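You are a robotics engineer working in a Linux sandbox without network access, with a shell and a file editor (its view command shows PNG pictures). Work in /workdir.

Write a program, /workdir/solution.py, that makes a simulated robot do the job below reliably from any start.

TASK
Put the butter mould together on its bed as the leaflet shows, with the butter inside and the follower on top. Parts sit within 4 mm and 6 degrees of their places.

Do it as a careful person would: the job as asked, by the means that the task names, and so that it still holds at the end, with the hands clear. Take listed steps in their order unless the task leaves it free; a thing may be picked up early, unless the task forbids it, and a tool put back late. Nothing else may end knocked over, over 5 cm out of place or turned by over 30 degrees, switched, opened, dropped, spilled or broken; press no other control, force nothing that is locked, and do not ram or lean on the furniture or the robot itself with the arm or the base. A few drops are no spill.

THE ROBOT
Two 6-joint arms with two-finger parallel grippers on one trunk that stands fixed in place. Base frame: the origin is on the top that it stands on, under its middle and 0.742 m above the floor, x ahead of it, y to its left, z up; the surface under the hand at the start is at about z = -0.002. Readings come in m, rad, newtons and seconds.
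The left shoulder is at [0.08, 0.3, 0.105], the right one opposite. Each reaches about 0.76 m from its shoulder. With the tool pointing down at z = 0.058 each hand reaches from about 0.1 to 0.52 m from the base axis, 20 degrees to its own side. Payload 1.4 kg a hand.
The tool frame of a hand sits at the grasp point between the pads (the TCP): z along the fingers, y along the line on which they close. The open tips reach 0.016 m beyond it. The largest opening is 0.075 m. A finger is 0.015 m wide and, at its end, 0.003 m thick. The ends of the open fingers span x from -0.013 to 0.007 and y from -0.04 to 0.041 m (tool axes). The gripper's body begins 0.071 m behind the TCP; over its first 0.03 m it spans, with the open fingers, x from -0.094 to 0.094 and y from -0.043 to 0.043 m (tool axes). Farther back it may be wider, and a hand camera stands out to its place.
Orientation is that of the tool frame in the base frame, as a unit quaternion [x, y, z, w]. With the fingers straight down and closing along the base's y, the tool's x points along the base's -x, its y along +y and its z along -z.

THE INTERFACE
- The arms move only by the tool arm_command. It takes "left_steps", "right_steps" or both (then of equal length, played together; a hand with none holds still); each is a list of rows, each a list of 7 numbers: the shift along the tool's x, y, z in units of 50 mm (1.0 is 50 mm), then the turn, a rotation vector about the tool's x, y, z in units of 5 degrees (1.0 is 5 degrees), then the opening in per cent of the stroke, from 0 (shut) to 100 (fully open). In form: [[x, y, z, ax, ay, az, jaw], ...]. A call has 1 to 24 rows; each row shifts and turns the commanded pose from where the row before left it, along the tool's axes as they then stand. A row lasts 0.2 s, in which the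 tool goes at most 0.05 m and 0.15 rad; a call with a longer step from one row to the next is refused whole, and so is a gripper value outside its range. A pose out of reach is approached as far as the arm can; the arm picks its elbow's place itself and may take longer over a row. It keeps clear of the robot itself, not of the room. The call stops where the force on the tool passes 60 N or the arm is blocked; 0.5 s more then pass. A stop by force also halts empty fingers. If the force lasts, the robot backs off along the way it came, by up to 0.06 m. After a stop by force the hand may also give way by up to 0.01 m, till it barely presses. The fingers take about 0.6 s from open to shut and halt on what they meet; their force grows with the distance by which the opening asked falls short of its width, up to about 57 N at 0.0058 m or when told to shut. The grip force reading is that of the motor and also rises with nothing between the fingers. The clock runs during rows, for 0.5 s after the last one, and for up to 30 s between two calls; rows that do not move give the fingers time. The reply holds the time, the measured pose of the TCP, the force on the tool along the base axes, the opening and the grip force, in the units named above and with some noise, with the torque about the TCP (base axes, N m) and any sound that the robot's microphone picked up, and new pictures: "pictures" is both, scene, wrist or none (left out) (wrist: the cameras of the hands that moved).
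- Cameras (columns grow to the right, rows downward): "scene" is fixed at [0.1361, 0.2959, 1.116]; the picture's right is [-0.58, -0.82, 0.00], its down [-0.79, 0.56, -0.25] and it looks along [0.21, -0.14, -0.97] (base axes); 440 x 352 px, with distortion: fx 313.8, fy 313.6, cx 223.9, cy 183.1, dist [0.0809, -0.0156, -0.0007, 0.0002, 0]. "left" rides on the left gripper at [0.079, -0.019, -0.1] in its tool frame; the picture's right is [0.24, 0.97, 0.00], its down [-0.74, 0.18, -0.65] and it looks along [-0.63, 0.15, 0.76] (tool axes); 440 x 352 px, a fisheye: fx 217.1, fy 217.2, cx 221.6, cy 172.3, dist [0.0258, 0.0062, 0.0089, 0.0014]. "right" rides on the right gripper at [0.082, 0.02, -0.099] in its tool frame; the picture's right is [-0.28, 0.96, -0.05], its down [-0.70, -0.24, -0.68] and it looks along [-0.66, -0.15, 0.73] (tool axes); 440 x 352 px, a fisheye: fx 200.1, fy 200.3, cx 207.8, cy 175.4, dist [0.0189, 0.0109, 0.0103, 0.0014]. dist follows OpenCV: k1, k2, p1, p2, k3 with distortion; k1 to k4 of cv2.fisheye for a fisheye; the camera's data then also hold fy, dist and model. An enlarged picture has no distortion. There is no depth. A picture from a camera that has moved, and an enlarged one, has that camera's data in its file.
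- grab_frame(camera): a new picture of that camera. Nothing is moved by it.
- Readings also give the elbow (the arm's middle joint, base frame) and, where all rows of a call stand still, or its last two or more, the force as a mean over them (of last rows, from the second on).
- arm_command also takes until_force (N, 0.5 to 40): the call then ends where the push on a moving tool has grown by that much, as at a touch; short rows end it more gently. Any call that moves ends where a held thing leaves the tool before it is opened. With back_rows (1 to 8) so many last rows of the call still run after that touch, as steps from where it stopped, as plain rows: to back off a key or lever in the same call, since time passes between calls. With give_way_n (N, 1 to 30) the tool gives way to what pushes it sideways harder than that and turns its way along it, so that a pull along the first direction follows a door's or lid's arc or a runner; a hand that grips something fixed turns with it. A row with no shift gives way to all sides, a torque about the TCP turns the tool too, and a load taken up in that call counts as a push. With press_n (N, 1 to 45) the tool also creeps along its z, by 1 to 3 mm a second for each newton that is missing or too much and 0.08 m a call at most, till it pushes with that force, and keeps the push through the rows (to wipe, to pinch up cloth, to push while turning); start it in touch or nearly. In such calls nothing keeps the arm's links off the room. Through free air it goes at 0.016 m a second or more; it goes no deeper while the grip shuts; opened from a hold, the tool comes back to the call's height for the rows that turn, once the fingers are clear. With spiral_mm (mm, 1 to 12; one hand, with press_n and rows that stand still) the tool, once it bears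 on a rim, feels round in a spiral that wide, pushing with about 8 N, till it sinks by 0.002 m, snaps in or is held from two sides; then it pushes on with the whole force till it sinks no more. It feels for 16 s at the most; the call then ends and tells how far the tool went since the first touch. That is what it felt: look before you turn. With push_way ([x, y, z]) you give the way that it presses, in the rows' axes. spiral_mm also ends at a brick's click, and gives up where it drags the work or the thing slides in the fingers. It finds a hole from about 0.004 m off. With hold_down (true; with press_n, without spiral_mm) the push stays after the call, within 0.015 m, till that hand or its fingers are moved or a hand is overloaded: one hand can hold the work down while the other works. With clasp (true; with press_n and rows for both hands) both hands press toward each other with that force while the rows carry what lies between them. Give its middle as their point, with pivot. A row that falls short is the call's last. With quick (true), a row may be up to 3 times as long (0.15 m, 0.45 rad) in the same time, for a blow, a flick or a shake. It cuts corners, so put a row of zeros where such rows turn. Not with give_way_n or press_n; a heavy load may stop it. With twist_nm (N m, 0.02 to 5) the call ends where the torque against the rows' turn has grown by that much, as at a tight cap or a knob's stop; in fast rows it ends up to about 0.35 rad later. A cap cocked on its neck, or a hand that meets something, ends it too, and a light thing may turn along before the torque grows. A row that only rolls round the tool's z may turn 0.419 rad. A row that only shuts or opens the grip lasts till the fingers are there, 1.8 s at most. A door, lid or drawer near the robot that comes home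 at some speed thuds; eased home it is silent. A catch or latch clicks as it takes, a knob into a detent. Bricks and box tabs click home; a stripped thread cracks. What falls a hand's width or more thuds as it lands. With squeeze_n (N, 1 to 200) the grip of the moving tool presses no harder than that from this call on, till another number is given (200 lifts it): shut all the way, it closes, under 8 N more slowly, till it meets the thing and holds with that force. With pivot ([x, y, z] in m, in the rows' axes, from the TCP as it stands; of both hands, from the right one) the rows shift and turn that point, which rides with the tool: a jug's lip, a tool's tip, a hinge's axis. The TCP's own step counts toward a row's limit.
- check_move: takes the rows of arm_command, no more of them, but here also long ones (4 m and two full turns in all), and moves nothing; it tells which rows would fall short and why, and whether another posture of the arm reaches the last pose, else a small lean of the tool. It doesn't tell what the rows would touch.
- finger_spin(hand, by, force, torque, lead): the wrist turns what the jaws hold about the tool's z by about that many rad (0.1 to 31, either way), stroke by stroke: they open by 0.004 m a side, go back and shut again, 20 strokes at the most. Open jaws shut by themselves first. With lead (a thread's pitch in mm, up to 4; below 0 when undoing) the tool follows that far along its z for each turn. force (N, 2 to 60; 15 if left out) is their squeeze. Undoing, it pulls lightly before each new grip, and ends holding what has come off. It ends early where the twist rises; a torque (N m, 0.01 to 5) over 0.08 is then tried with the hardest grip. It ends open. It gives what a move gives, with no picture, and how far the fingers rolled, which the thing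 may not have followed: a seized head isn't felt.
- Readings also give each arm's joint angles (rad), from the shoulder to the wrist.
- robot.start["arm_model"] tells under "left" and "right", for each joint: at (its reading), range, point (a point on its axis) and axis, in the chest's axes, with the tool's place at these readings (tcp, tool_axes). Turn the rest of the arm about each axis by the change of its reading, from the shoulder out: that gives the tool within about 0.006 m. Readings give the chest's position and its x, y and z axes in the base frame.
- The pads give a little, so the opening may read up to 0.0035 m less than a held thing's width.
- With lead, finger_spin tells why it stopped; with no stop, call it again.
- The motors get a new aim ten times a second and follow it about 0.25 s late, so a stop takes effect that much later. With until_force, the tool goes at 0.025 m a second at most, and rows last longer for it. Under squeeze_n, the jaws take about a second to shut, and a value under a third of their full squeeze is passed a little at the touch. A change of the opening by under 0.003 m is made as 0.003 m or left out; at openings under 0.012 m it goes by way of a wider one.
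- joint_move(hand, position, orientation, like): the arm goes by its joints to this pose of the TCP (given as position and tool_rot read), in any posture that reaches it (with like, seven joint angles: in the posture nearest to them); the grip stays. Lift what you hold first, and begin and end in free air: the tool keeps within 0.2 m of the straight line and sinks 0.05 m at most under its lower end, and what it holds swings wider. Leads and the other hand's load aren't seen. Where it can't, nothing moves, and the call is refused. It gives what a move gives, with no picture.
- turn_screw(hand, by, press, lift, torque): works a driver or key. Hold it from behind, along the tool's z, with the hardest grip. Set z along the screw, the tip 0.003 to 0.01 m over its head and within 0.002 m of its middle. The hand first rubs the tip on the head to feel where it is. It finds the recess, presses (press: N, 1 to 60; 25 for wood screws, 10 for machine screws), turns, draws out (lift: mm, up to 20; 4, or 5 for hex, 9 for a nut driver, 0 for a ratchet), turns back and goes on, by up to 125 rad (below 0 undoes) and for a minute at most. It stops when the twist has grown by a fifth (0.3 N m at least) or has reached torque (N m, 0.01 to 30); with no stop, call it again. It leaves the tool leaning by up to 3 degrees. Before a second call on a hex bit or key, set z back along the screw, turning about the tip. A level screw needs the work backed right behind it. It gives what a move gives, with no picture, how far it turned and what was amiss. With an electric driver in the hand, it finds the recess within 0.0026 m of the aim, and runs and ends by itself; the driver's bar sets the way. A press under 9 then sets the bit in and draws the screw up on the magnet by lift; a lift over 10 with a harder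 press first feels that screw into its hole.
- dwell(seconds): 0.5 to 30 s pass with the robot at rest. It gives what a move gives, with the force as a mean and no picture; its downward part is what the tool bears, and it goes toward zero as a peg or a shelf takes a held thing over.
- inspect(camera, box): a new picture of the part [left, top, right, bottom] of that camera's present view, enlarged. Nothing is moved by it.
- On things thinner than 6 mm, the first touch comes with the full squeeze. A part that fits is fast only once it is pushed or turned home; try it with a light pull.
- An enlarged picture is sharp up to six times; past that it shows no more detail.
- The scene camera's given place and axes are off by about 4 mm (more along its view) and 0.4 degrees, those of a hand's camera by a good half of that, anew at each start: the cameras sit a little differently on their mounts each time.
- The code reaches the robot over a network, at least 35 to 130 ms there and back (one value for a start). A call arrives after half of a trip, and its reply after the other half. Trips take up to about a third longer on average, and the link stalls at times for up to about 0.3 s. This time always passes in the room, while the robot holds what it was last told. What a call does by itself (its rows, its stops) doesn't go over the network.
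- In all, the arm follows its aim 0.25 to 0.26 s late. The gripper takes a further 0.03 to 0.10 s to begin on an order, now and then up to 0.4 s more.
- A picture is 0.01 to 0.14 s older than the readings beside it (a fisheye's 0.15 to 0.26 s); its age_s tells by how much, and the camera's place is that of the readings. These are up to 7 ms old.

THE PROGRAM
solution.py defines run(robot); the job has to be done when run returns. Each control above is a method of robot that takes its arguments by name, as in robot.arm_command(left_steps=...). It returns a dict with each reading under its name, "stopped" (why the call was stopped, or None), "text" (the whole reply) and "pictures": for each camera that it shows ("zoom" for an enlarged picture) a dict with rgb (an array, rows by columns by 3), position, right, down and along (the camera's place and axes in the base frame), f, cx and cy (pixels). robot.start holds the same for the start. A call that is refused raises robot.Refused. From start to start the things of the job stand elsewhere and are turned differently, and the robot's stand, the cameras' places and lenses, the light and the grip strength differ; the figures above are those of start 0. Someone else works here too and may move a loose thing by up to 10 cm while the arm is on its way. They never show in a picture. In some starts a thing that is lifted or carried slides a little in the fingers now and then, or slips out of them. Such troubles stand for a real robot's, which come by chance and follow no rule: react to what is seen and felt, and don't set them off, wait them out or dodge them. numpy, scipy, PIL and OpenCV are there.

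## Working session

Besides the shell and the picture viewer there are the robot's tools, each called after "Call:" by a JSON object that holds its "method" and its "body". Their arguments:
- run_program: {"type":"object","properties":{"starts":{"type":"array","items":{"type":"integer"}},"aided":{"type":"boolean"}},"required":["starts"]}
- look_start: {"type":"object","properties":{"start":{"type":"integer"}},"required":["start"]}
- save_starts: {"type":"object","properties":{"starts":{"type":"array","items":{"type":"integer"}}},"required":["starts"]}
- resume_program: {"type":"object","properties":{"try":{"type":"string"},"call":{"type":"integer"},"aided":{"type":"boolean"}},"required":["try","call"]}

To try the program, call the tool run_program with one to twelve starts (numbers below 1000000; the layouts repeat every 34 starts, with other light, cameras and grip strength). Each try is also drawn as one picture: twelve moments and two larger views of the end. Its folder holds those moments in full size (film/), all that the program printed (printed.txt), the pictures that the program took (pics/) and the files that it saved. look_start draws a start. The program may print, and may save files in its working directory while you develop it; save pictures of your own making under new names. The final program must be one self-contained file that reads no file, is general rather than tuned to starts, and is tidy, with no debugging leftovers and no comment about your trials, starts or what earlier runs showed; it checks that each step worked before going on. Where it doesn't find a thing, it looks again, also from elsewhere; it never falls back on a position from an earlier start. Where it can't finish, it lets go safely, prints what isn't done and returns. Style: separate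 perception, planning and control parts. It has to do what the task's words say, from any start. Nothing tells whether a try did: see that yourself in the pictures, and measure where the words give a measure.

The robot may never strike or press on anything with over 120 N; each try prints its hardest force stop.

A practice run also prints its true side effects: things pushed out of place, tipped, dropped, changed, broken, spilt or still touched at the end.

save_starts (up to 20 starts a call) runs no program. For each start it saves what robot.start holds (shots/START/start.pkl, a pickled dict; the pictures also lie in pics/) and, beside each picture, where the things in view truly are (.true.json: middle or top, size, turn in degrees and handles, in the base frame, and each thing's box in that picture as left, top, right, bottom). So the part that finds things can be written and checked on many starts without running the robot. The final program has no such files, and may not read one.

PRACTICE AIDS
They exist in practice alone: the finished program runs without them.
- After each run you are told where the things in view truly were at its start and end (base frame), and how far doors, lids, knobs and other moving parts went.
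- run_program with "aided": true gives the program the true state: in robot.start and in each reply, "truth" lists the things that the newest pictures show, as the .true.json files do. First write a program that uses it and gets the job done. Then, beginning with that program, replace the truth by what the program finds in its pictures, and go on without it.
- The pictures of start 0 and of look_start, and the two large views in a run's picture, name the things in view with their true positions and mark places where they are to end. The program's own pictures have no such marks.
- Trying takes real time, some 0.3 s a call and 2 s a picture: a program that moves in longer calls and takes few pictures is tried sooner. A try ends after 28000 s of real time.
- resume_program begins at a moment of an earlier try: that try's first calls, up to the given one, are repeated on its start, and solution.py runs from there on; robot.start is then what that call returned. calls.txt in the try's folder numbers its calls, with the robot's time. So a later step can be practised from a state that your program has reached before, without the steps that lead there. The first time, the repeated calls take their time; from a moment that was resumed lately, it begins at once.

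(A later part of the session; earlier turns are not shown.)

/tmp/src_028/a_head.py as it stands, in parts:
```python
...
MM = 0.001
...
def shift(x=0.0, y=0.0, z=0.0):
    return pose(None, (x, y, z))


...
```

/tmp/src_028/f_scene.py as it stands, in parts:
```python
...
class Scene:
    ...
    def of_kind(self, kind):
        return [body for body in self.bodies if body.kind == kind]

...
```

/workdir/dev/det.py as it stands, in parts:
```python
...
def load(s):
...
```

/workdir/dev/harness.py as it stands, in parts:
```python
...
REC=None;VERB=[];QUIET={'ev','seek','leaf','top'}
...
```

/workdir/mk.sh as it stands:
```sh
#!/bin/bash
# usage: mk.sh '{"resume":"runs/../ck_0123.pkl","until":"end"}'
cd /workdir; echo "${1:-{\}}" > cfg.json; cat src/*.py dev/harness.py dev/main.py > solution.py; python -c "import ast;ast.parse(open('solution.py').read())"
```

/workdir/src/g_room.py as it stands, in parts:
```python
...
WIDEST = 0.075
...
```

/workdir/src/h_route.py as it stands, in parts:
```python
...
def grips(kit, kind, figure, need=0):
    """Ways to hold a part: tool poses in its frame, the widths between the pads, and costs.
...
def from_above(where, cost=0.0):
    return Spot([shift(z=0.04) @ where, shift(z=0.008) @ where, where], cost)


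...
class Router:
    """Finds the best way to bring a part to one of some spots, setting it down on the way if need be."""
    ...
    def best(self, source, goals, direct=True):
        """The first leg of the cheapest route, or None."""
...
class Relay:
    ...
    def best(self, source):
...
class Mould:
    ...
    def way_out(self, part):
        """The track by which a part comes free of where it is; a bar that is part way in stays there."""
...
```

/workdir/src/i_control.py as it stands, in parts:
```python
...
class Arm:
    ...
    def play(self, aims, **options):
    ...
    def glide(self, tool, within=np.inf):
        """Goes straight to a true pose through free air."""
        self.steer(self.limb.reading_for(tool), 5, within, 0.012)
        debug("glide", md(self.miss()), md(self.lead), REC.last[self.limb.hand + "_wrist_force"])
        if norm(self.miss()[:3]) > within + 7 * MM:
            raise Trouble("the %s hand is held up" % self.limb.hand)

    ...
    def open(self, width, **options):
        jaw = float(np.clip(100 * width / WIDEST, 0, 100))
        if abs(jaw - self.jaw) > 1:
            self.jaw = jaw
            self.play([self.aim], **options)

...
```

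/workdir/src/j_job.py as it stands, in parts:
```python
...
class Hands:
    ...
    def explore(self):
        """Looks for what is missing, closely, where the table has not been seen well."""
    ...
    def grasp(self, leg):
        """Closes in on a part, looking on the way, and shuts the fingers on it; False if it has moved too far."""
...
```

```bash
cd /workdir && cat > /tmp/p.py <<'EOF'
import json,numpy as np,collections
np.set_printoptions(precision=1,suppress=True,linewidth=200)
for s in (379,343):
    D=json.load(open('runs/053_start%d/air.json'%s))
    P=np.array([[b[0]-a[0],a[1]-b[1],b[2],a[1]-c[1]] for t,a,b,c in [d for d in D if d[0]=='pos']])
    print(s,'pos',sorted(collections.Counter(np.round(P[:,1]*2)/2).items()),'final',sorted(collections.Counter(np.round(P[:,3]*2)/2).items()))
    print(P[(abs(abs(P[:,1])-3)>.3)|(P[:,2]>1.5)][:25].tolist().__repr__()[:0],[tuple(np.round(p,1)) for p in P[(abs(abs(P[:,1])-3)>.3)|(P[:,2]>1.5)][:16]].__repr__().replace('np.float64',''))
    Q=[d[1:] for d in D if d[0]=='sq']
    X=np.array([[q[0][1]-x[1],x[2]] for q in Q for x in q[1:] if x[1]>13])
    print('mod3',sorted(collections.Counter(np.round((X[:,0]+.25)%3*2-.5)/2).items()),'F',np.percentile(X[:,1],[50,90,99,100]))
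    print('first',sorted(collections.Counter(np.round([q[0][1]-q[1][1] for q in Q])).items()))
    for q in Q[:14]: print(' '.join('%.1f:%.1f'%(x[0]-q[0][0],q[0][1]-x[1]) for x in q[1:]),end=' | ')
    print()
EOF
python /tmp/p.py | sed 's/np.float64//g'
```

```text
379 pos [((-3.0), 100), ((3.0), 100)] final [((-3.0), 100), ((3.0), 100)]
 []
mod3 [((-0.0), 276), ((0.5), 1), ((1.0), 45), ((1.5), 3), ((2.0), 13), ((2.5), 5)] F [0.1 0.1 0.2 0.2]
first [((9.0), 15), ((10.0), 9), ((12.0), 16), ((15.0), 14), ((16.0), 5), ((18.0), 41), ((19.0), 3), ((21.0), 8), ((24.0), 5), ((27.0), 3), ((30.0), 1)]
1.3:17.7 2.5:32.9 3.8:53.8 5.0:69.9 | 1.5:19.1 2.8:37.0 4.0:54.9 5.1:69.9 | 1.3:17.9 2.6:35.9 3.8:53.8 4.9:69.9 | 1.3:16.1 2.5:34.0 3.8:52.0 5.1:69.9 | 0.8:8.9 2.0:29.0 3.2:47.8 4.5:69.9 | 1.4:18.0 2.6:35.9 3.9:54.1 5.1:70.2 | 0.8:9.9 2.1:30.8 3.4:49.0 4.5:69.9 | 1.1:15.2 2.4:35.9 3.7:54.1 4.8:69.7 | 2.2:30.1 3.5:48.0 4.8:69.9 6.0:69.9 | 0.9:9.0 2.0:27.0 3.3:44.9 4.5:65.6 | 1.4:17.9 2.6:36.1 3.8:54.0 5.2:69.9 | 0.9:9.0 2.1:27.0 3.3:47.2 4.5:70.2 | 1.4:18.0 2.5:32.9 3.7:50.8 4.8:70.4 | 1.8:24.2 3.1:42.1 4.3:60.1 5.5:70.4 | 
343 pos [((-3.0), 100), ((3.0), 100)] final [((-3.0), 100), ((3.0), 100)]
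 []
mod3 [((0.0), 261), ((0.5), 3), ((1.0), 58), ((2.0), 15), ((2.5), 20)] F [0.1 0.1 0.2 0.3]
first [((9.0), 26), ((10.0), 4), ((12.0), 11), ((15.0), 19), ((16.0), 10), ((17.0), 5), ((18.0), 34), ((19.0), 4), ((22.0), 2), ((24.0), 1), ((25.0), 2), ((27.0), 1), ((30.0), 1)]
1.4:18.1 2.6:36.2 3.7:53.1 4.8:70.1 | 0.9:11.6 2.1:29.9 3.3:47.8 4.4:65.2 | 1.6:22.0 2.7:40.0 4.0:57.9 5.1:70.2 | 1.2:17.6 2.4:33.0 3.5:50.9 4.6:70.1 | 0.8:9.0 2.0:28.0 3.3:47.8 4.5:70.4 | 1.2:15.0 2.3:29.9 3.4:48.0 4.4:67.4 | 1.3:18.0 2.5:36.0 3.7:54.0 5.0:69.8 | 0.8:9.0 1.9:26.9 3.1:45.0 4.1:59.8 | 1.4:18.1 2.6:36.0 3.8:54.1 4.9:69.8 | 1.3:17.9 2.4:33.0 3.6:53.6 4.8:70.1 | 1.2:15.0 2.2:32.8 3.4:48.0 4.4:65.7 | 1.3:17.0 2.6:36.0 3.7:50.9 4.8:69.8 | 1.5:18.9 2.6:37.0 3.7:54.8 4.9:69.8 | 1.2:16.0 2.4:36.6 3.6:52.0 4.7:69.6 | 
```

```bash
cd /workdir && cat > dev/h_deep.py <<'EOF'
H=job.hands;S=job.scene
while not S.of_kind('butter'): H.explore()
p=S.of_kind('butter')[0];w=53*S.kit.scale
def plan():
    ways=[g for g in grips(S.kit,'butter',job.planner.figure) if g[0][2,2]<-.98 and g[2]==0]
    return Router(S,p,ways).best(job.mould.way_out(p),[from_above(p.world)])
leg=plan();arm=H.arms[leg.limb];h=leg.limb.hand
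class Done(Exception): pass
op=lambda: leg.limb.stance.opening/MM
F=lambda: REC.last[h+'_finger_force']
D=[]
def go(x,n=2,**k):
    arm.jaw=float(min(100,100*x*MM/WIDEST))
    try: arm.play([arm.aim]*n,**k)
    except Trouble: return 1
    return 0
def trial(*a):
    T=leg.limb.tool;now=(46*S.kit.mm-leg.grip[2,3])/MM+16;last=w-2;rnd=np.random.default_rng(0)
    for k in range(cfg['n']):
        for ov in cfg['ov']:
            go(last+13,1,squeeze_n=200);arm.glide(T@shift(z=(ov-now)*MM),1.5*MM)
            for j in range(6):
                go(last+7+rnd.random()*3,2,squeeze_n=200);s=op()
                L=go(0,7,squeeze_n=cfg['sq']);a=op(),F();go(0,1);b=F();go(0,1)
                D.append((ov,j,w-s,w-a[0],a[1],w-op(),(b+F())/2,L));last=op()
        if last<w-25: break
    go(75);json.dump(D,open('deep.json','w'))
    raise Done
arm.pinch=trial
try:
    while not H.grasp(leg): leg=plan()
except Done: pass
EOF
./mk.sh '{"steps":0,"hook":"h_deep.py","n":8,"sq":2,"ov":[13,19,26,34]}'; python - <<'EOF'
import json,glob
for f in sorted(glob.glob('/workdir/shots/*/pics/*scene*.true.json'))[:40:3]:
    T=json.load(open(f));T=T if isinstance(T,list) else T.get('things',T)
    o={t['name']:t['size'] for t in T}
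    if 'butter pat' in o and 'long mould side' in o: print(f.split('/')[3],o['butter pat'],o['long mould side'],round(max(o['long mould side'])/.210,3))
EOF
```

```text
0 [0.097, 0.052, 0.045] [0.207, 0.016, 0.065] 0.986
11 [0.098, 0.053, 0.046] [0.21, 0.016, 0.066] 1.0
14 [0.105, 0.057, 0.049] [0.224, 0.017, 0.07] 1.067
17 [0.103, 0.056, 0.048] [0.221, 0.017, 0.069] 1.052
2 [0.105, 0.057, 0.049] [0.225, 0.017, 0.071] 1.071
205 [0.103, 0.056, 0.049] [0.222, 0.017, 0.07] 1.057
208 [0.096, 0.052, 0.045] [0.207, 0.016, 0.065] 0.986
210 [0.091, 0.049, 0.043] [0.196, 0.015, 0.061] 0.933
213 [0.093, 0.051, 0.044] [0.2, 0.015, 0.063] 0.952
217 [0.101, 0.055, 0.047] [0.217, 0.016, 0.068] 1.033
22 [0.094, 0.051, 0.044] [0.202, 0.015, 0.063] 0.962
222 [0.099, 0.054, 0.047] [0.213, 0.016, 0.067] 1.014
225 [0.098, 0.053, 0.046] [0.211, 0.016, 0.066] 1.005
229 [0.094, 0.051, 0.044] [0.2, 0.015, 0.063] 0.952
```

Call:
{"method": "run_program", "body": {"starts": [379,391,377], "aided": true}}

```text
start 379: the program ran to its end; ended at 1219 s after 907 calls; force stops 0; side effects: bm butter broken; picture: runs/054_start379/film.png
truly, at the start (base frame, m): long mould side middle [0.5, -0.03, 0.03], turned -84.0 degrees; short mould end middle [0.431, 0.019, 0.025], turned 96.0 degrees; tie bar middle [0.477, -0.229, 0.003], turned 50.0 degrees; brass pin middle [0.16, -0.122, -0.002], turned -118.0 degrees; long mould side middle [0.551, -0.025, 0.03], turned -84.0 degrees; short mould end middle [0.443, -0.092, 0.025], turned 96.0 degrees; tie bar middle [0.406, -0.312, 0.003], turned -106.0 degrees; brass pin middle [0.191, -0.313, -0.002], turned 164.0 degrees; butter pat middle [0.233, 0.228, 0.014], turned -22.0 degrees; knobbed follower middle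 [0.14, 0.022, 0.018], turned 79.0 degrees; marble slab middle [0.387, 0.192, -0.005], turned -70.0 degrees; butter mould leaflet middle [0.633, 0.335, 0.113], turned -93.0 degrees; pin holder middle [0.151, -0.174, 0.007], turned -66.0 degrees; board holder middle [0.494, -0.03, 0.0], turned -84.0 degrees; buttermilk jug middle [0.707, -0.498, 0.096], turned 117.0 degrees
truly, at the end (base frame, m): long mould side middle [0.5, -0.03, 0.03], turned -84.0 degrees; short mould end middle [0.431, 0.019, 0.025], turned 96.0 degrees; tie bar middle [0.477, -0.229, 0.003], turned 50.0 degrees; brass pin middle [0.16, -0.122, -0.002], turned -118.0 degrees; long mould side middle [0.551, -0.025, 0.03], turned -84.0 degrees; short mould end middle [0.443, -0.092, 0.025], turned 96.0 degrees; tie bar middle [0.406, -0.312, 0.003], turned -106.0 degrees; brass pin middle [0.191, -0.313, -0.002], turned 164.0 degrees; butter pat middle [0.229, 0.229, 0.014], turned -22.0 degrees; knobbed follower middle [0.14, 0.022, 0.018], turned 79.0 degrees; pin holder middle [0.151, -0.174, 0.007], turned -66.0 degrees; marble slab middle [0.387, 0.192, -0.005], turned -70.0 degrees; board holder middle [0.494, -0.03, 0.0], turned -84.0 degrees; butter mould leaflet middle [0.633, 0.335, 0.113], turned -93.0 degrees
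Not in place: side, end, bar, pin, butter, follower.

start 391: the program ran to its end; ended at 1179 s after 913 calls; force stops 0; side effects: bm butter broken; picture: runs/054_start391/film.png
truly, at the start (base frame, m): long mould side middle [0.371, -0.112, 0.038], turned -169.0 degrees; short mould end middle [0.415, -0.037, 0.034], turned 11.0 degrees; tie bar middle [0.144, -0.185, 0.01], turned -143.0 degrees; brass pin middle [0.232, 0.243, 0.005], turned -121.0 degrees; long mould side middle [0.381, -0.164, 0.038], turned -169.0 degrees; short mould end middle [0.301, -0.059, 0.034], turned 11.0 degrees; tie bar middle [0.467, -0.264, 0.01], turned 146.0 degrees; brass pin middle [0.321, 0.228, 0.005], turned 154.0 degrees; butter pat middle [0.42, 0.265, 0.022], turned -132.0 degrees; knobbed follower middle [0.569, 0.213, 0.026], turned 80.0 degrees; board holder middle [0.37, -0.106, 0.007], turned -169.0 degrees; pin holder middle [0.111, 0.114, 0.021], turned -128.0 degrees; butter mould leaflet middle [0.758, -0.193, 0.123], turned -167.0 degrees; marble slab middle [0.652, 0.04, 0.002], turned 155.0 degrees
truly, at the end (base frame, m): long mould side middle [0.371, -0.112, 0.038], turned -169.0 degrees; short mould end middle [0.415, -0.037, 0.034], turned 11.0 degrees; tie bar middle [0.144, -0.185, 0.01], turned -143.0 degrees; brass pin middle [0.232, 0.243, 0.005], turned -121.0 degrees; long mould side middle [0.381, -0.164, 0.038], turned -169.0 degrees; short mould end middle [0.301, -0.059, 0.034], turned 11.0 degrees; tie bar middle [0.467, -0.264, 0.01], turned 146.0 degrees; brass pin middle [0.321, 0.228, 0.005], turned 154.0 degrees; butter pat middle [0.42, 0.265, 0.022], turned -132.0 degrees; knobbed follower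 middle [0.569, 0.213, 0.026], turned 80.0 degrees; board holder middle [0.37, -0.106, 0.007], turned -169.0 degrees
Not in place: side, end, bar, pin, butter, follower.

start 377: the program ran to its end; ended at 1188 s after 921 calls; force stops 0; side effects: bm butter broken; picture: runs/054_start377/film.png
truly, at the start (base frame, m): long mould side middle [0.465, 0.093, 0.032], turned -98.0 degrees; short mould end middle [0.409, 0.159, 0.028], turned -98.0 degrees; tie bar middle [0.395, -0.252, 0.005], turned -83.0 degrees; brass pin middle [0.4, -0.158, -0.001], turned 79.0 degrees; long mould side middle [0.518, 0.086, 0.032], turned -98.0 degrees; short mould end middle [0.393, 0.044, 0.028], turned 82.0 degrees; tie bar middle [0.422, -0.079, 0.005], turned 75.0 degrees; brass pin middle [0.25, -0.069, -0.001], turned 73.0 degrees; butter pat middle [0.448, 0.305, 0.024], turned -100.0 degrees; knobbed follower middle [0.308, 0.368, 0.02], turned -72.0 degrees; marble slab middle [0.427, 0.369, -0.004], turned -100.0 degrees; buttermilk jug middle [0.542, -0.431, 0.097], turned 55.0 degrees; board holder middle [0.459, 0.094, 0.002], turned -98.0 degrees; butter mould leaflet middle [0.722, 0.387, 0.123], turned -99.0 degrees; pin holder middle [0.123, -0.028, 0.015], turned -104.0 degrees
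truly, at the end (base frame, m): long mould side middle [0.465, 0.093, 0.032], turned -98.0 degrees; short mould end middle [0.409, 0.159, 0.028], turned -98.0 degrees; tie bar middle [0.395, -0.252, 0.005], turned -83.0 degrees; brass pin middle [0.4, -0.158, -0.001], turned 79.0 degrees; long mould side middle [0.518, 0.086, 0.032], turned -98.0 degrees; short mould end middle [0.393, 0.044, 0.028], turned 82.0 degrees; tie bar middle [0.422, -0.079, 0.005], turned 75.0 degrees; brass pin middle [0.25, -0.069, -0.001], turned 73.0 degrees; butter pat middle [0.448, 0.308, 0.024], turned -101.0 degrees; knobbed follower middle [0.308, 0.368, 0.02], turned -72.0 degrees; marble slab middle [0.426, 0.369, -0.004], turned -100.0 degrees; buttermilk jug middle [0.542, -0.431, 0.097], turned 55.0 degrees; pin holder middle [0.123, -0.028, 0.015], turned -104.0 degrees
Not in place: side, end, bar, pin, butter, follower.
```

```bash
cd /workdir && rm -rf runs/05[34]*/pics; cat > /tmp/p.py <<'EOF'
import json,numpy as np,sys
for s in sys.argv[2:]:
    D=json.load(open('runs/%s_start%s/deep.json'%(sys.argv[1],s)));print(s)
    for i in range(0,len(D),6):
        print('%d:'%D[i][0],' '.join('%.0f>%.0f/%.1f%s'%((d[2]+3*round((d[5]+d[6]/10-d[2])/3))*10,d[5]*10,d[6],'!%.0f/%.0f'%(d[3]*10,d[4]) if abs(d[3]-d[5])>.4 else '') for d in D[i:i+6]),end=' | ' if i%12==0 else '\n')
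EOF
python /tmp/p.py 054 379 391 377
```

```text
379
13: 25>18/4.2 27>18/4.7 8>6/1.3 27>18/4.1 18>13/2.5 32>22/5.0 | 19: 20>15/4.1 15>11/2.0 11>6/1.8 27>18/4.3 18>20/4.5 8>13/3.0
26: 4>8/2.4 -1>6/1.8 6>4/1.0 13>11/2.6 29>20/4.8 20>13/3.5 | 34: 85>68/5.8 103>89/5.8 73>77/3.8 66>66/1.3 96>91/6.5 91>84/4.2
13: 84>80/2.6 89>82/4.0 103>98/6.6 87>82/2.5 82>80/1.6 80>77/1.2 | 19: 108>96/6.1 105>93/5.8 103>93/5.2 94>89/3.5 98>91/3.9 101>91/5.1
26: 91>86/2.8 75>82/1.9 103>91/5.0 103>91/4.8 91>86/3.5 96>91/4.0 | 34: 89>84/3.1 96>89/3.8 98>91/4.2 80>77/1.3 89>82/2.5 84>86/3.5
13: 108>103/6.0!114/5 91>89/2.0 89>84/1.6 96>91/3.0 89>86/2.1 78>84/1.6 | 19: 94>89/2.4 110>98/5.2 110>98/5.2 98>91/3.5 103>96/3.5 114>112/7.6!82/2
26: 89>93/3.1 103>96/3.8 117>107/6.8 114>105/6.5 114>105/7.0 103>98/4.0 | 34: 108>114/6.9 105>98/4.2 108>100/4.4 89>89/1.6 119>105/6.4 96>98/4.0
13: 108>100/4.4 89>89/1.1 98>100/4.4 80>89/1.4 89>93/2.6 112>103/5.4 | 19: 94>91/1.5 101>100/4.7 101>103/4.8 112>103/4.7 82>89/1.7 119>107/6.2!121/4
26: 87>93/1.9 94>91/1.6 89>89/1.1 108>107/6.4 96>93/2.2 94>91/1.6 | 34: 110>103/4.5 91>91/1.6 110>103/4.8 91>91/1.5 110>103/4.7 91>89/1.6
13: 110>103/4.6 91>89/1.1 110>103/4.4 103>103/4.8 103>98/3.4 108>107/6.5 | 19: 108>100/3.8 119>107/6.2 117>105/5.5 105>98/3.8 110>100/4.4 91>89/1.4
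26: 110>100/4.2 101>96/2.6 96>93/2.0 112>103/4.9 103>98/3.3 119>109/6.5 | 34: 110>103/3.9 103>105/4.4 96>93/1.3 114>105/4.7 96>100/2.8 91>98/2.3
13: 108>103/3.6 112>105/4.5 126>114/6.5!93/1 121>109/5.6 119>107/5.7 119>107/5.0 | 19: 98>96/2.0 105>100/2.8 119>109/5.8 119>107/5.2 108>103/3.5 103>105/4.2
26: 105>100/2.7 101>98/1.8 108>100/3.2 112>114/6.6 103>100/2.2 101>98/1.6 | 34: 119>109/4.5 119>112/4.8 112>112/5.0 112>105/3.2 126>114/6.4 105>100/2.1
13: 112>105/3.3 126>114/6.0 105>100/2.4 121>112/5.3 121>112/4.8 112>105/3.0 | 19: 126>116/6.9!126/6 126>114/5.5 105>103/1.6 103>107/3.0 117>114/5.8 114>109/3.2
26: 128>123/6.5 107>105/2.0 103>100/1.4 119>112/4.8 124>114/4.8 124>114/4.8 | 34: 124>114/5.4 103>100/1.8 131>123/6.2 107>112/3.5 121>114/4.9 112>107/3.3
13: 128>119/6.3 126>114/6.1 126>114/5.2 105>103/1.4 112>107/3.0 117>114/5.7 | 19: 105>103/1.5 103>98/1.4 131>116/6.1 108>103/2.3 124>114/5.1 114>107/3.2
26: 128>119/6.6 128>116/5.4 126>116/5.0 117>109/3.2 112>105/2.1 117>112/3.6 | 34: 121>119/6.0 110>105/1.9 105>103/1.4 133>121/6.3 110>105/2.0 105>103/1.6
391
13: 16>12/2.1 21>18/3.2 68>57/6.3 44>39/2.6 60>50/5.1 39>38/1.5 | 19: 38>41/3.0 41>38/2.7 38>36/1.3 55>47/4.2 38>36/2.0 86>63/11.1!32/1
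26: 57>48/4.3 38>43/3.2 43>47/3.9 36>41/2.7 62>50/5.2 20>29/1.6 | 34: 39>43/3.1 54>59/6.4 49>45/2.6 35>41/1.8 43>39/1.4 39>47/2.7
13: 47>41/1.9 52>47/2.9 38>45/2.1 34>41/1.5 41>39/1.2 69>65/6.6 | 19: 65>70/6.5 79>74/6.6 63>65/4.0 66>61/2.9 61>57/1.9 66>61/3.5
26: 63>57/2.2 78>68/4.3 57>56/1.5 65>61/2.5 61>65/3.8 75>66/4.4 | 34: 66>63/3.0 72>65/3.8 75>68/4.8 57>56/1.4 65>59/2.5 59>57/1.6
13: 47>54/1.5 75>66/4.2 66>68/4.6 77>68/4.4 59>56/1.7 75>68/4.2 | 19: 47>56/1.4 75>86/2.9!54/1 58>63/3.4 63>57/2.0 68>63/3.1 83>75/6.3
26: 54>61/2.1 72>72/5.0 62>57/1.9 57>56/1.5 66>68/3.8 68>65/2.9 | 34: 54>59/2.0 80>72/4.7 81>72/4.8 62>57/1.8 57>56/1.9 77>75/6.4
13: 86>81/6.7 68>65/2.6 74>68/3.3 79>79/6.5 77>83/6.7 70>66/2.2 | 19: 86>75/4.9 86>75/5.2 75>70/3.7 70>74/4.0 74>68/2.4 68>65/2.1
26: 75>75/5.0 75>70/3.2 70>74/4.3 63>59/1.4 72>66/2.8 66>72/3.5 | 34: 91>81/6.8 70>66/2.4 86>75/5.0 66>63/1.8 54>61/0.9 80>74/4.3
13: 63>61/1.6 80>74/4.2 65>61/1.4 82>74/4.5 54>61/1.9 72>74/3.8 | 19: 74>68/3.2 89>79/6.2 90>77/5.6 77>72/4.0 83>74/4.4 65>68/3.1
26: 90>77/5.3 77>72/3.8 72>74/4.3 63>68/3.1 68>72/4.0 93>86/15.2!59/2 | 34: 88>77/4.9 77>72/3.2 93>83/6.9 71>66/2.2 57>65/1.3 84>75/4.9
13: 86>77/4.7 56>65/1.7 84>75/4.3 75>72/3.2 81>74/4.3 84>75/5.2 | 19: 66>63/1.6 74>75/4.2 65>63/1.5 74>75/4.2 75>70/2.7 70>74/4.1
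26: 74>68/2.8 68>74/3.4 83>81/8.2!61/1 92>77/5.5 68>65/1.9 65>63/1.5 | 34: 84>75/4.2 54>63/1.6 93>83/6.9!93/0 83>75/4.0 65>72/2.6 62>66/1.9
13: 77>72/3.3 63>68/2.4 58>65/1.5 86>77/4.5 86>77/5.2 68>72/3.0 | 19: 93>83/6.3 62>68/2.5 88>77/5.0 79>77/5.6 60>65/1.6 66>63/0.9
26: 84>75/3.8 65>63/0.9 84>83/6.3 72>75/3.9 86>77/4.7 88>77/4.5 | 34: 77>74/3.1 63>68/2.3 68>66/1.7 75>72/2.7 81>75/3.8 95>84/14.4!63/1
13: 74>70/2.6 70>66/1.9 77>72/3.3 63>68/2.1 77>74/2.8 63>68/2.7 | 19: 89>77/5.7 68>65/1.7 65>63/1.2 84>83/6.2 74>75/4.3 75>72/2.9
26: 72>66/1.9 77>72/3.0 92>81/5.2 81>74/3.5 75>70/2.7 81>74/3.6 | 34: 84>77/4.0 66>72/2.7 72>75/3.6 75>72/2.3 62>66/2.2 66>65/2.1
377
13: 24>16/3.5 -2>2/1.6 -6>-1/1.1 21>12/3.1 4>2/1.4 24>23/5.1 | 19: 21>12/3.4 14>9/2.6 11>6/1.9 24>16/4.2 7>12/2.9 1>9/1.7
26: 7>12/2.8 1>-1/1.2 0>-5/1.6 7>2/1.6 24>16/3.7 14>9/2.7 | 34: 21>6/2.0 14>9/2.6 1>6/1.8 -2>-5/1.6 24>16/4.1 17>9/2.8
13: 11>6/1.9 47>43/7.3!-5/2 1>9/1.0 30>23/2.9 24>19/2.2 21>16/1.7 | 19: 17>12/1.2 21>19/2.3 38>29/4.0 31>29/4.1 31>23/2.5 4>12/1.6
26: 21>19/1.9 37>29/4.2 17>23/3.3 34>26/3.7 28>23/2.4 31>26/3.2 | 34: 28>29/4.2 38>29/4.3 11>16/1.9 37>29/4.0 38>29/3.9 28>29/4.1
13: 21>16/1.7 7>12/1.4 4>12/1.7 21>26/3.1 17>12/1.4 34>26/3.4 | 19: 38>29/4.0 18>16/1.6 28>23/2.4 21>16/1.6 28>29/4.2 18>23/3.0
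26: 34>26/3.8 38>29/3.8 18>16/1.2 17>12/1.3 24>19/1.9 17>16/1.8 | 34: 24>23/2.4 11>19/1.6 28>23/2.1 15>9/1.5 37>29/4.1 17>16/1.8
13: 24>29/3.8 17>16/1.5 24>26/3.6 8>16/1.1 14>23/2.0 11>9/1.4 | 19: 27>23/2.7 4>9/1.5 11>9/1.5 17>16/1.8 14>12/1.7 11>19/1.6
26: 28>29/4.0 28>23/2.6 24>19/1.9 41>29/4.0 21>23/2.8 24>19/1.8 | 34: 41>29/4.0 17>16/1.9 4>12/1.2 34>26/3.5 17>12/1.2 34>26/3.8
13: 8>12/1.4 34>26/3.5 17>16/1.1 14>12/1.1 21>16/1.6 28>29/4.2 | 19: 28>23/2.8 14>12/1.4 21>19/1.5 17>23/2.5 4>9/1.1 30>26/3.1
26: 15>12/1.1 11>6/1.6 37>29/4.3 18>16/1.9 17>23/2.3 11>19/1.9 | 34: 17>16/0.8 24>23/2.4 41>50/4.5!57/14 42>43/3.6 34>40/2.5 28>26/1.4
13: 34>40/2.9 51>43/3.4 34>29/1.9 31>29/1.0 38>36/1.8 45>46/4.7 | 19: 34>40/2.8 51>43/3.4 35>29/2.2 38>43/3.3 45>40/2.5 78>57/6.4
26: 55>46/3.9 48>50/4.2 62>50/4.0 62>50/4.3 41>36/2.0 38>33/1.6 | 34: 54>46/3.8 58>50/3.9 51>50/4.1 51>46/3.2 45>40/2.2 81>67/7.4
13: 42>40/1.2 58>53/3.2 42>40/1.5 71>63/4.3!36/1 42>46/2.3 38>46/2.1 | 19: 65>57/4.0 35>43/1.6 65>57/4.1 55>50/2.5 32>40/0.9 68>57/4.3
26: 48>43/2.3 62>57/4.2 55>50/2.5 38>36/1.4 48>43/1.2 55>50/2.5 | 34: 58>53/3.3 45>40/1.1 71>70/5.1 52>57/2.0 68>60/3.4 51>50/1.0
13: 78>67/4.8 68>60/3.0 42>50/1.3 68>74/6.8!46/1 52>46/1.2 58>63/3.1 | 19: 51>50/1.7 78>77/6.4 49>53/1.6 45>53/1.5 71>74/4.4 72>67/2.8
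26: 55>63/1.8 72>67/2.9 85>74/5.0 75>67/3.5 68>70/3.9 82>74/4.3 | 34: 82>74/5.0 62>60/1.6 62>57/1.0 88>91/6.0!53/1 72>70/2.7 79>74/4.0
```

```bash
cd /workdir && python - <<'EOF'
s=open('dev/h_deep.py').read()
a=s.index('def trial');b=s.index('arm.pinch=trial')
s=s[:a]+'''def trial(*a):
    rnd=np.random.default_rng(0);sg=1
    rd=lambda r:(r['time'],w-r[h+'_grip_width']/MM,r[h+'_finger_force'])
    for k in range(cfg['n']):
        sq=cfg['sq'][k%len(cfg['sq'])];sg=-sg
        a=rd(REC.arm_command(**{h+'_steps':[[0,0,0,0,0,0,100-4*rnd.random()]]},squeeze_n=200))
        o=[a,rd(REC.arm_command(**{h+'_steps':[[0,0,.02*sg,0,0,0,0]]},squeeze_n=sq))]
        due=a[0]+.17+(2-a[1])/15+rnd.uniform(-.1,1.0)-o[-1][0]-.6
        if due>0: time.sleep(due)
        for j in range(3): o.append(rd(REC.arm_command(**{('left' if h=='right' else 'right')+'_steps':[[0,0,0,0,0,0,100]]})))
        D.append((sq,o))
    go(75);json.dump(D,open('deep.json','w'))
    raise Done
'''+s[b:]
open('dev/h_time.py','w').write(s)
EOF
./mk.sh '{"steps":0,"hook":"h_time.py","n":160,"sq":[2]}'
```

```text
(no output)
```

Call:
{"method": "run_program", "body": {"starts": [379,391], "aided": true}}

```text
start 379: the program ran to its end; ended at 908 s after 863 calls; force stops 0; side effects: bm butter broken; picture: runs/055_start379/film.png
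truly, at the start (base frame, m): long mould side middle [0.5, -0.03, 0.03], turned -84.0 degrees; short mould end middle [0.431, 0.019, 0.025], turned 96.0 degrees; tie bar middle [0.477, -0.229, 0.003], turned 50.0 degrees; brass pin middle [0.16, -0.122, -0.002], turned -118.0 degrees; long mould side middle [0.551, -0.025, 0.03], turned -84.0 degrees; short mould end middle [0.443, -0.092, 0.025], turned 96.0 degrees; tie bar middle [0.406, -0.312, 0.003], turned -106.0 degrees; brass pin middle [0.191, -0.313, -0.002], turned 164.0 degrees; butter pat middle [0.233, 0.228, 0.014], turned -22.0 degrees; knobbed follower middle [0.14, 0.022, 0.018], turned 79.0 degrees; marble slab middle [0.387, 0.192, -0.005], turned -70.0 degrees; butter mould leaflet middle [0.633, 0.335, 0.113], turned -93.0 degrees; pin holder middle [0.151, -0.174, 0.007], turned -66.0 degrees; board holder middle [0.494, -0.03, 0.0], turned -84.0 degrees; buttermilk jug middle [0.707, -0.498, 0.096], turned 117.0 degrees
truly, at the end (base frame, m): long mould side middle [0.5, -0.03, 0.03], turned -84.0 degrees; short mould end middle [0.431, 0.019, 0.025], turned 96.0 degrees; tie bar middle [0.477, -0.229, 0.003], turned 50.0 degrees; brass pin middle [0.16, -0.122, -0.002], turned -118.0 degrees; long mould side middle [0.551, -0.025, 0.03], turned -84.0 degrees; short mould end middle [0.443, -0.092, 0.025], turned 96.0 degrees; tie bar middle [0.406, -0.312, 0.003], turned -106.0 degrees; brass pin middle [0.191, -0.313, -0.002], turned 164.0 degrees; butter pat middle [0.229, 0.229, 0.014], turned -22.0 degrees; knobbed follower middle [0.14, 0.022, 0.018], turned 79.0 degrees; pin holder middle [0.151, -0.174, 0.007], turned -66.0 degrees; marble slab middle [0.387, 0.192, -0.005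], turned -70.0 degrees; board holder middle [0.494, -0.03, 0.0], turned -84.0 degrees; butter mould leaflet middle [0.633, 0.335, 0.113], turned -93.0 degrees
Not in place: side, end, bar, pin, butter, follower.

start 391: the program ran to its end; ended at 868 s after 864 calls; force stops 0; side effects: bm butter broken; picture: runs/055_start391/film.png
truly, at the start (base frame, m): long mould side middle [0.371, -0.112, 0.038], turned -169.0 degrees; short mould end middle [0.415, -0.037, 0.034], turned 11.0 degrees; tie bar middle [0.144, -0.185, 0.01], turned -143.0 degrees; brass pin middle [0.232, 0.243, 0.005], turned -121.0 degrees; long mould side middle [0.381, -0.164, 0.038], turned -169.0 degrees; short mould end middle [0.301, -0.059, 0.034], turned 11.0 degrees; tie bar middle [0.467, -0.264, 0.01], turned 146.0 degrees; brass pin middle [0.321, 0.228, 0.005], turned 154.0 degrees; butter pat middle [0.42, 0.265, 0.022], turned -132.0 degrees; knobbed follower middle [0.569, 0.213, 0.026], turned 80.0 degrees; board holder middle [0.37, -0.106, 0.007], turned -169.0 degrees; pin holder middle [0.111, 0.114, 0.021], turned -128.0 degrees; butter mould leaflet middle [0.758, -0.193, 0.123], turned -167.0 degrees; marble slab middle [0.652, 0.04, 0.002], turned 155.0 degrees
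truly, at the end (base frame, m): long mould side middle [0.371, -0.112, 0.038], turned -169.0 degrees; short mould end middle [0.415, -0.037, 0.034], turned 11.0 degrees; tie bar middle [0.144, -0.185, 0.01], turned -143.0 degrees; brass pin middle [0.232, 0.243, 0.005], turned -121.0 degrees; long mould side middle [0.381, -0.164, 0.038], turned -169.0 degrees; short mould end middle [0.301, -0.059, 0.034], turned 11.0 degrees; tie bar middle [0.467, -0.264, 0.01], turned 146.0 degrees; brass pin middle [0.321, 0.228, 0.005], turned 154.0 degrees; butter pat middle [0.419, 0.265, 0.022], turned -132.0 degrees; knobbed follower middle [0.569, 0.213, 0.026], turned 80.0 degrees; board holder middle [0.37, -0.106, 0.007], turned -169.0 degrees
Not in place: side, end, bar, pin, butter, follower.
```

```bash
cd /workdir && ls runs | tail -15 && df -h . | tail -1 && cat dev/h_time.py && wc -l src/*.py
```

```text
052_start353
052_start366
052_start377
052_start379
052_start388
052_start391
052_start398
052_start404
053_start343
053_start379
054_start377
054_start379
054_start391
055_start379
055_start391
/dev/vda        252G   37G   45G  46% /
H=job.hands;S=job.scene
while not S.of_kind('butter'): H.explore()
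p=S.of_kind('butter')[0];w=53*S.kit.scale
def plan():
    ways=[g for g in grips(S.kit,'butter',job.planner.figure) if g[0][2,2]<-.98 and g[2]==0]
    return Router(S,p,ways).best(job.mould.way_out(p),[from_above(p.world)])
leg=plan();arm=H.arms[leg.limb];h=leg.limb.hand
class Done(Exception): pass
op=lambda: leg.limb.stance.opening/MM
F=lambda: REC.last[h+'_finger_force']
D=[]
def go(x,n=2,**k):
    arm.jaw=float(min(100,100*x*MM/WIDEST))
    try: arm.play([arm.aim]*n,**k)
    except Trouble: return 1
    return 0
def trial(*a):
    rnd=np.random.default_rng(0);sg=1
    rd=lambda r:(r['time'],w-r[h+'_grip_width']/MM,r[h+'_finger_force'])
    for k in range(cfg['n']):
        sq=cfg['sq'][k%len(cfg['sq'])];sg=-sg
        a=rd(REC.arm_command(**{h+'_steps':[[0,0,0,0,0,0,100-4*rnd.random()]]},squeeze_n=200))
        o=[a,rd(REC.arm_command(**{h+'_steps':[[0,0,.02*sg,0,0,0,0]]},squeeze_n=sq))]
        due=a[0]+.17+(2-a[1])/15+rnd.uniform(-.1,1.0)-o[-1][0]-.6
        if due>0: time.sleep(due)
        for j in range(3): o.append(rd(REC.arm_command(**{('left' if h=='right' else 'right')+'_steps':[[0,0,0,0,0,0,100]]})))
        D.append((sq,o))
    go(75);json.dump(D,open('deep.json','w'))
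    raise Done
arm.pinch=trial
try:
    while not H.grasp(leg): leg=plan()
except Done: pass
   196 src/a_head.py
   236 src/b_shapes.py
   221 src/c_kit.py
   265 src/d_vision.py
   367 src/e_search.py
   541 src/f_scene.py
   176 src/g_room.py
   514 src/h_route.py
   185 src/i_control.py
   416 src/j_job.py
  3117 total
```

```bash
cd /workdir && cat src/i_control.py
```

```text
# ======================================================================================
# Control
# ======================================================================================

def strides(start, goal, length, angle):
    """Poses that lead evenly to the goal, in steps of at most this length and angle."""
    step = twist_between(start, goal)
    count = int(max(norm(step[:3]) / length, norm(step[3:]) / angle)) + 1
    return [blend(start, goal, k / count) for k in range(1, count)] + [goal]


class Arm:
    """Moves one arm. The soft joints stop short of their aim, so the aim is set ahead by a lead."""

    ROW_UNITS = np.array([0.05] * 3 + [5 * DEG] * 3)
    MOST_LEAD = np.array([6 * MM, 6 * MM, 8 * MM] + [1.5 * DEG] * 3)
    STIFFNESS = np.array([80, 80, 80, 10, 10, 10])      # N m for a radian, of each joint
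    FRICTION = np.array([0.2, 0.42, 0.33, 0.22, 0.25, 0.21]) * DEG      # how far short of its aim a joint stops
    BUTTER_STIFFNESS = 2.2 / MM

    def __init__(self, robot, limb, limbs):
        self.robot, self.limb, self.limbs = robot, limb, limbs
        self.aim, self.jaw = limb.stance.read, 100.0
        self.rebase()

    def braced(self, q):
        """The aims with which the joints bear the held part in these postures."""
        if not self.limb.held:
            return q
        heights = self.limb.kin.forward(q[..., None, :] + 1e-4 * np.eye(7, 6))[..., 2, :] @ self.limb.held.local[:, 3]
        return q + 9.81 * self.limb.load * (heights[..., :6] - heights[..., 6:]) / 1e-4 / self.STIFFNESS

    def rebase(self):
        """Counts from where the tool has come to rest."""
        self.target, self.lead = self.limb.stance.read, np.zeros(6)

    def aim_for(self, q, coming_from):
        """The aim with which the free arm comes to rest in a posture."""
        return self.limb.kin.forward(self.braced(q) + self.FRICTION * np.tanh((q - coming_from) / (0.15 * DEG)))

    def settle(self, before):
        """Makes good the drift of the robot's own record of the aim, after a free move from the given aim."""
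        self.rebase()
        likely = self.aim_for(*self.limb.kin.solve(np.array([self.target, self.target @ inverse(self.aim) @ before])))
        self.aim = blend(self.aim, likely, np.clip(size_of(twist_between(self.aim, likely)) / (5 * MM), 0.5, 1))

    def play(self, aims, **options):
        kin = self.limb.kin
        aims = [aim if aim is self.aim else kin.forward(np.clip(kin.solve(aim), *kin.limits())) for aim in aims]
        aims = [aim for a, b in zip([self.aim] + aims, aims) for aim in strides(a, b, 0.048, 0.148)]
        for first in range(0, len(aims), 24):
            some = np.array([self.aim, *aims[first:first + 24]])
            rows = [[*map(float, step), self.jaw] for step in twist_between(some[:-1], some[1:]).round(9) / self.ROW_UNITS]
            try:
                reply = self.robot.arm_command(**{self.limb.hand + "_steps": rows}, **options)
            except self.robot.Refused as refusal:
                self.rebase()
                raise Trouble(str(refusal))
            for limb in self.limbs.values():
                limb.update(reply)
            fault = reply["stopped"] or "out of reach" in reply["text"] and "a pose was out of reach"
            self.aim = self.limb.reading(reply) if fault else some[-1]
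            if reply["stopped"] or size_of(twist_between(self.aim, some[-1])) > 12 * MM:
                self.rebase()
                raise Trouble(fault)
        return reply

    def sweep(self, postures, pace=1.0):
        """Runs through joint readings, with a soft start and end."""
        kin = self.limb.kin
        poses = kin.forward(np.clip(self.braced(postures), *kin.limits()))
        poses[0] = self.aim
        steps = twist_between(poses[:-1], poses[1:])
        clock = np.append(0, np.cumsum(np.maximum(norm(steps[:, :3]) / 0.04, norm(steps[:, 3:]) / 0.14) + 1e-9)) / pace
        count = int(clock[-1]) + 3
        speeds = np.minimum(np.minimum(np.arange(count) + 1, count - np.arange(count)), 3)
        places = np.interp(np.cumsum(speeds) / speeds.sum() * clock[-1], clock, np.arange(len(poses))) - 1e-9
        aims = [blend(poses[int(at)], poses[int(at) + 1], at % 1) for at in places]
        self.play(aims + aims[-1:])
        debug("swept", self.limb.hand, len(aims), md(twist_between(self.aim, self.limb.stance.read)))
        self.settle(aims[-3])

    def visit(self, postures):
        """Goes straight from one joint reading to the next."""
        stops = [self.limb.kin.solve(self.limb.stance.read)] + postures
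        self.sweep(np.concatenate([np.linspace(a, b, 30) for a, b in zip(stops, stops[1:])]))

    def travel(self, path, pace=1.0):
        """Follows a planned path of true postures."""
        limb, kin = self.limb, self.limb.kin
        knots = np.linspace(0, len(path) - 1, 7).astype(int)
        offsets = kin.solve(np.array([limb.stance.read, *map(limb.reading_for, kin.forward(path[knots[1:]]))])) - path[knots]
        self.sweep(path + np.transpose([np.interp(np.arange(len(path)), knots, column) for column in offsets.T]), pace)

    def miss(self):
        """From the reading to the target, along and about the world's axes."""
        read = self.limb.stance.read
        return np.append(self.target[:3, 3] - read[:3, 3], rotvec(self.target @ inverse(read)))

    def steer(self, target, tries, within, speed=0.008):
        self.target, miss = target, np.zeros(6)
        for _ in range(tries):
            plain = self.aim_for(*self.limb.kin.solve(np.array([target, self.limb.stance.read])))
            aim = pose(turn(*self.lead[3:])[:3, :3] @ plain[:3, :3], plain[:3, 3] + self.lead[:3])
            self.play(strides(self.aim, aim, speed, 8 * speed) + [aim])
            before, miss = miss, self.miss()
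            gain = 0.35 if before[:3] @ miss[:3] < 0 else np.clip(size_of(miss) / (3.5 * MM), 0.35, 1)
            self.lead = np.clip(self.lead + gain * miss, -self.MOST_LEAD, self.MOST_LEAD)
            debug("steer", md(miss), md(self.lead))
            if size_of(miss) < within:
                break

    def glide(self, tool, within=np.inf):
        """Goes straight to a true pose through free air."""
        self.steer(self.limb.reading_for(tool), 5, within, 0.012)
        debug("glide", md(self.miss()), md(self.lead), REC.last[self.limb.hand + "_wrist_force"])
        if norm(self.miss()[:3]) > within + 7 * MM:
            raise Trouble("the %s hand is held up" % self.limb.hand)

    def ease(self, tool, stride=0.008):
        """Leads the tool to a true pose through light touches; False where something stops it."""
        start, goal = self.target, self.limb.reading_for(tool)
        way = goal[:3, 3] - start[:3, 3]
        count = int(norm(way) / stride) + 1
        for k in range(1, count + 1):
            self.steer(blend(start, goal, k / count), 3 if k == count else 1, 1.0 * MM, 0.005)
            debug("ease", k, count, md(self.miss()), md(self.lead), REC.last[self.limb.hand + "_wrist_force"])
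            if norm(self.miss()[:3]) > 5.5 * MM and not self.wiggle():
                return False
        return True

    def wiggle(self):
        """Rocks the tool while it goes on pushing; True if that has freed it."""
        way, aim = unit(self.miss()[:3]), self.aim
        rocks = []
        for k in range(14):
            size = np.sin(np.pi * (k + 1) / 14)
            aside, about = (np.sin(k * rate + np.arange(3) * 2.1) * size for rate in (1.1, 0.75))
            rocks.append(shift(*np.cross(way, aside) * 6 * MM) @ aim @ turn(*about * 1.5 * DEG))
        self.play(rocks)
        debug("wiggle", md(self.miss()), REC.last[self.limb.hand + "_wrist_force"])
        return norm(self.miss()[:3]) < 4 * MM

    def relax(self):
        """Takes the push off whatever the tool touches."""
        self.lead = np.zeros(6)
        self.steer(self.limb.stance.read, 1, np.inf)

    def open(self, width, **options):
        jaw = float(np.clip(100 * width / WIDEST, 0, 100))
        if abs(jaw - self.jaw) > 1:
            self.jaw = jaw
            self.play([self.aim], **options)

    def shut(self, squeeze):
        self.jaw = 0.0
        self.play([self.aim] * 3, squeeze_n=squeeze)
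        self.await_fingers()

    def pinch(self, width, depth):
        """Shuts lightly on butter, and gives its width as felt.

        The jaws then go in steps of 3 mm: they start so that one of these ends about so deep.
        """
        for _ in range(3):
            self.open(width + 6 * MM - depth, squeeze_n=200)
            self.play([self.aim] * 2)
            self.shut(2 + (depth > 3 * MM))
            felt = np.mean([self.play([self.aim])[self.limb.hand + "_finger_force"] for _ in range(4)]) / self.BUTTER_STIFFNESS
            debug("pinch", width / MM, depth / MM, self.limb.stance.opening / MM, felt / MM)
            width = min(width, self.limb.stance.opening + felt)
            if felt > depth - 1.5 * MM:
                break
            self.relax()
        return width

    def await_fingers(self):
        for _ in range(8):
            before = self.limb.stance.opening
            self.play([self.aim])
            if before - self.limb.stance.opening < MM:
                break
        debug("shut", self.limb.stance.opening / MM, REC.last[self.limb.hand + "_finger_force"])
```

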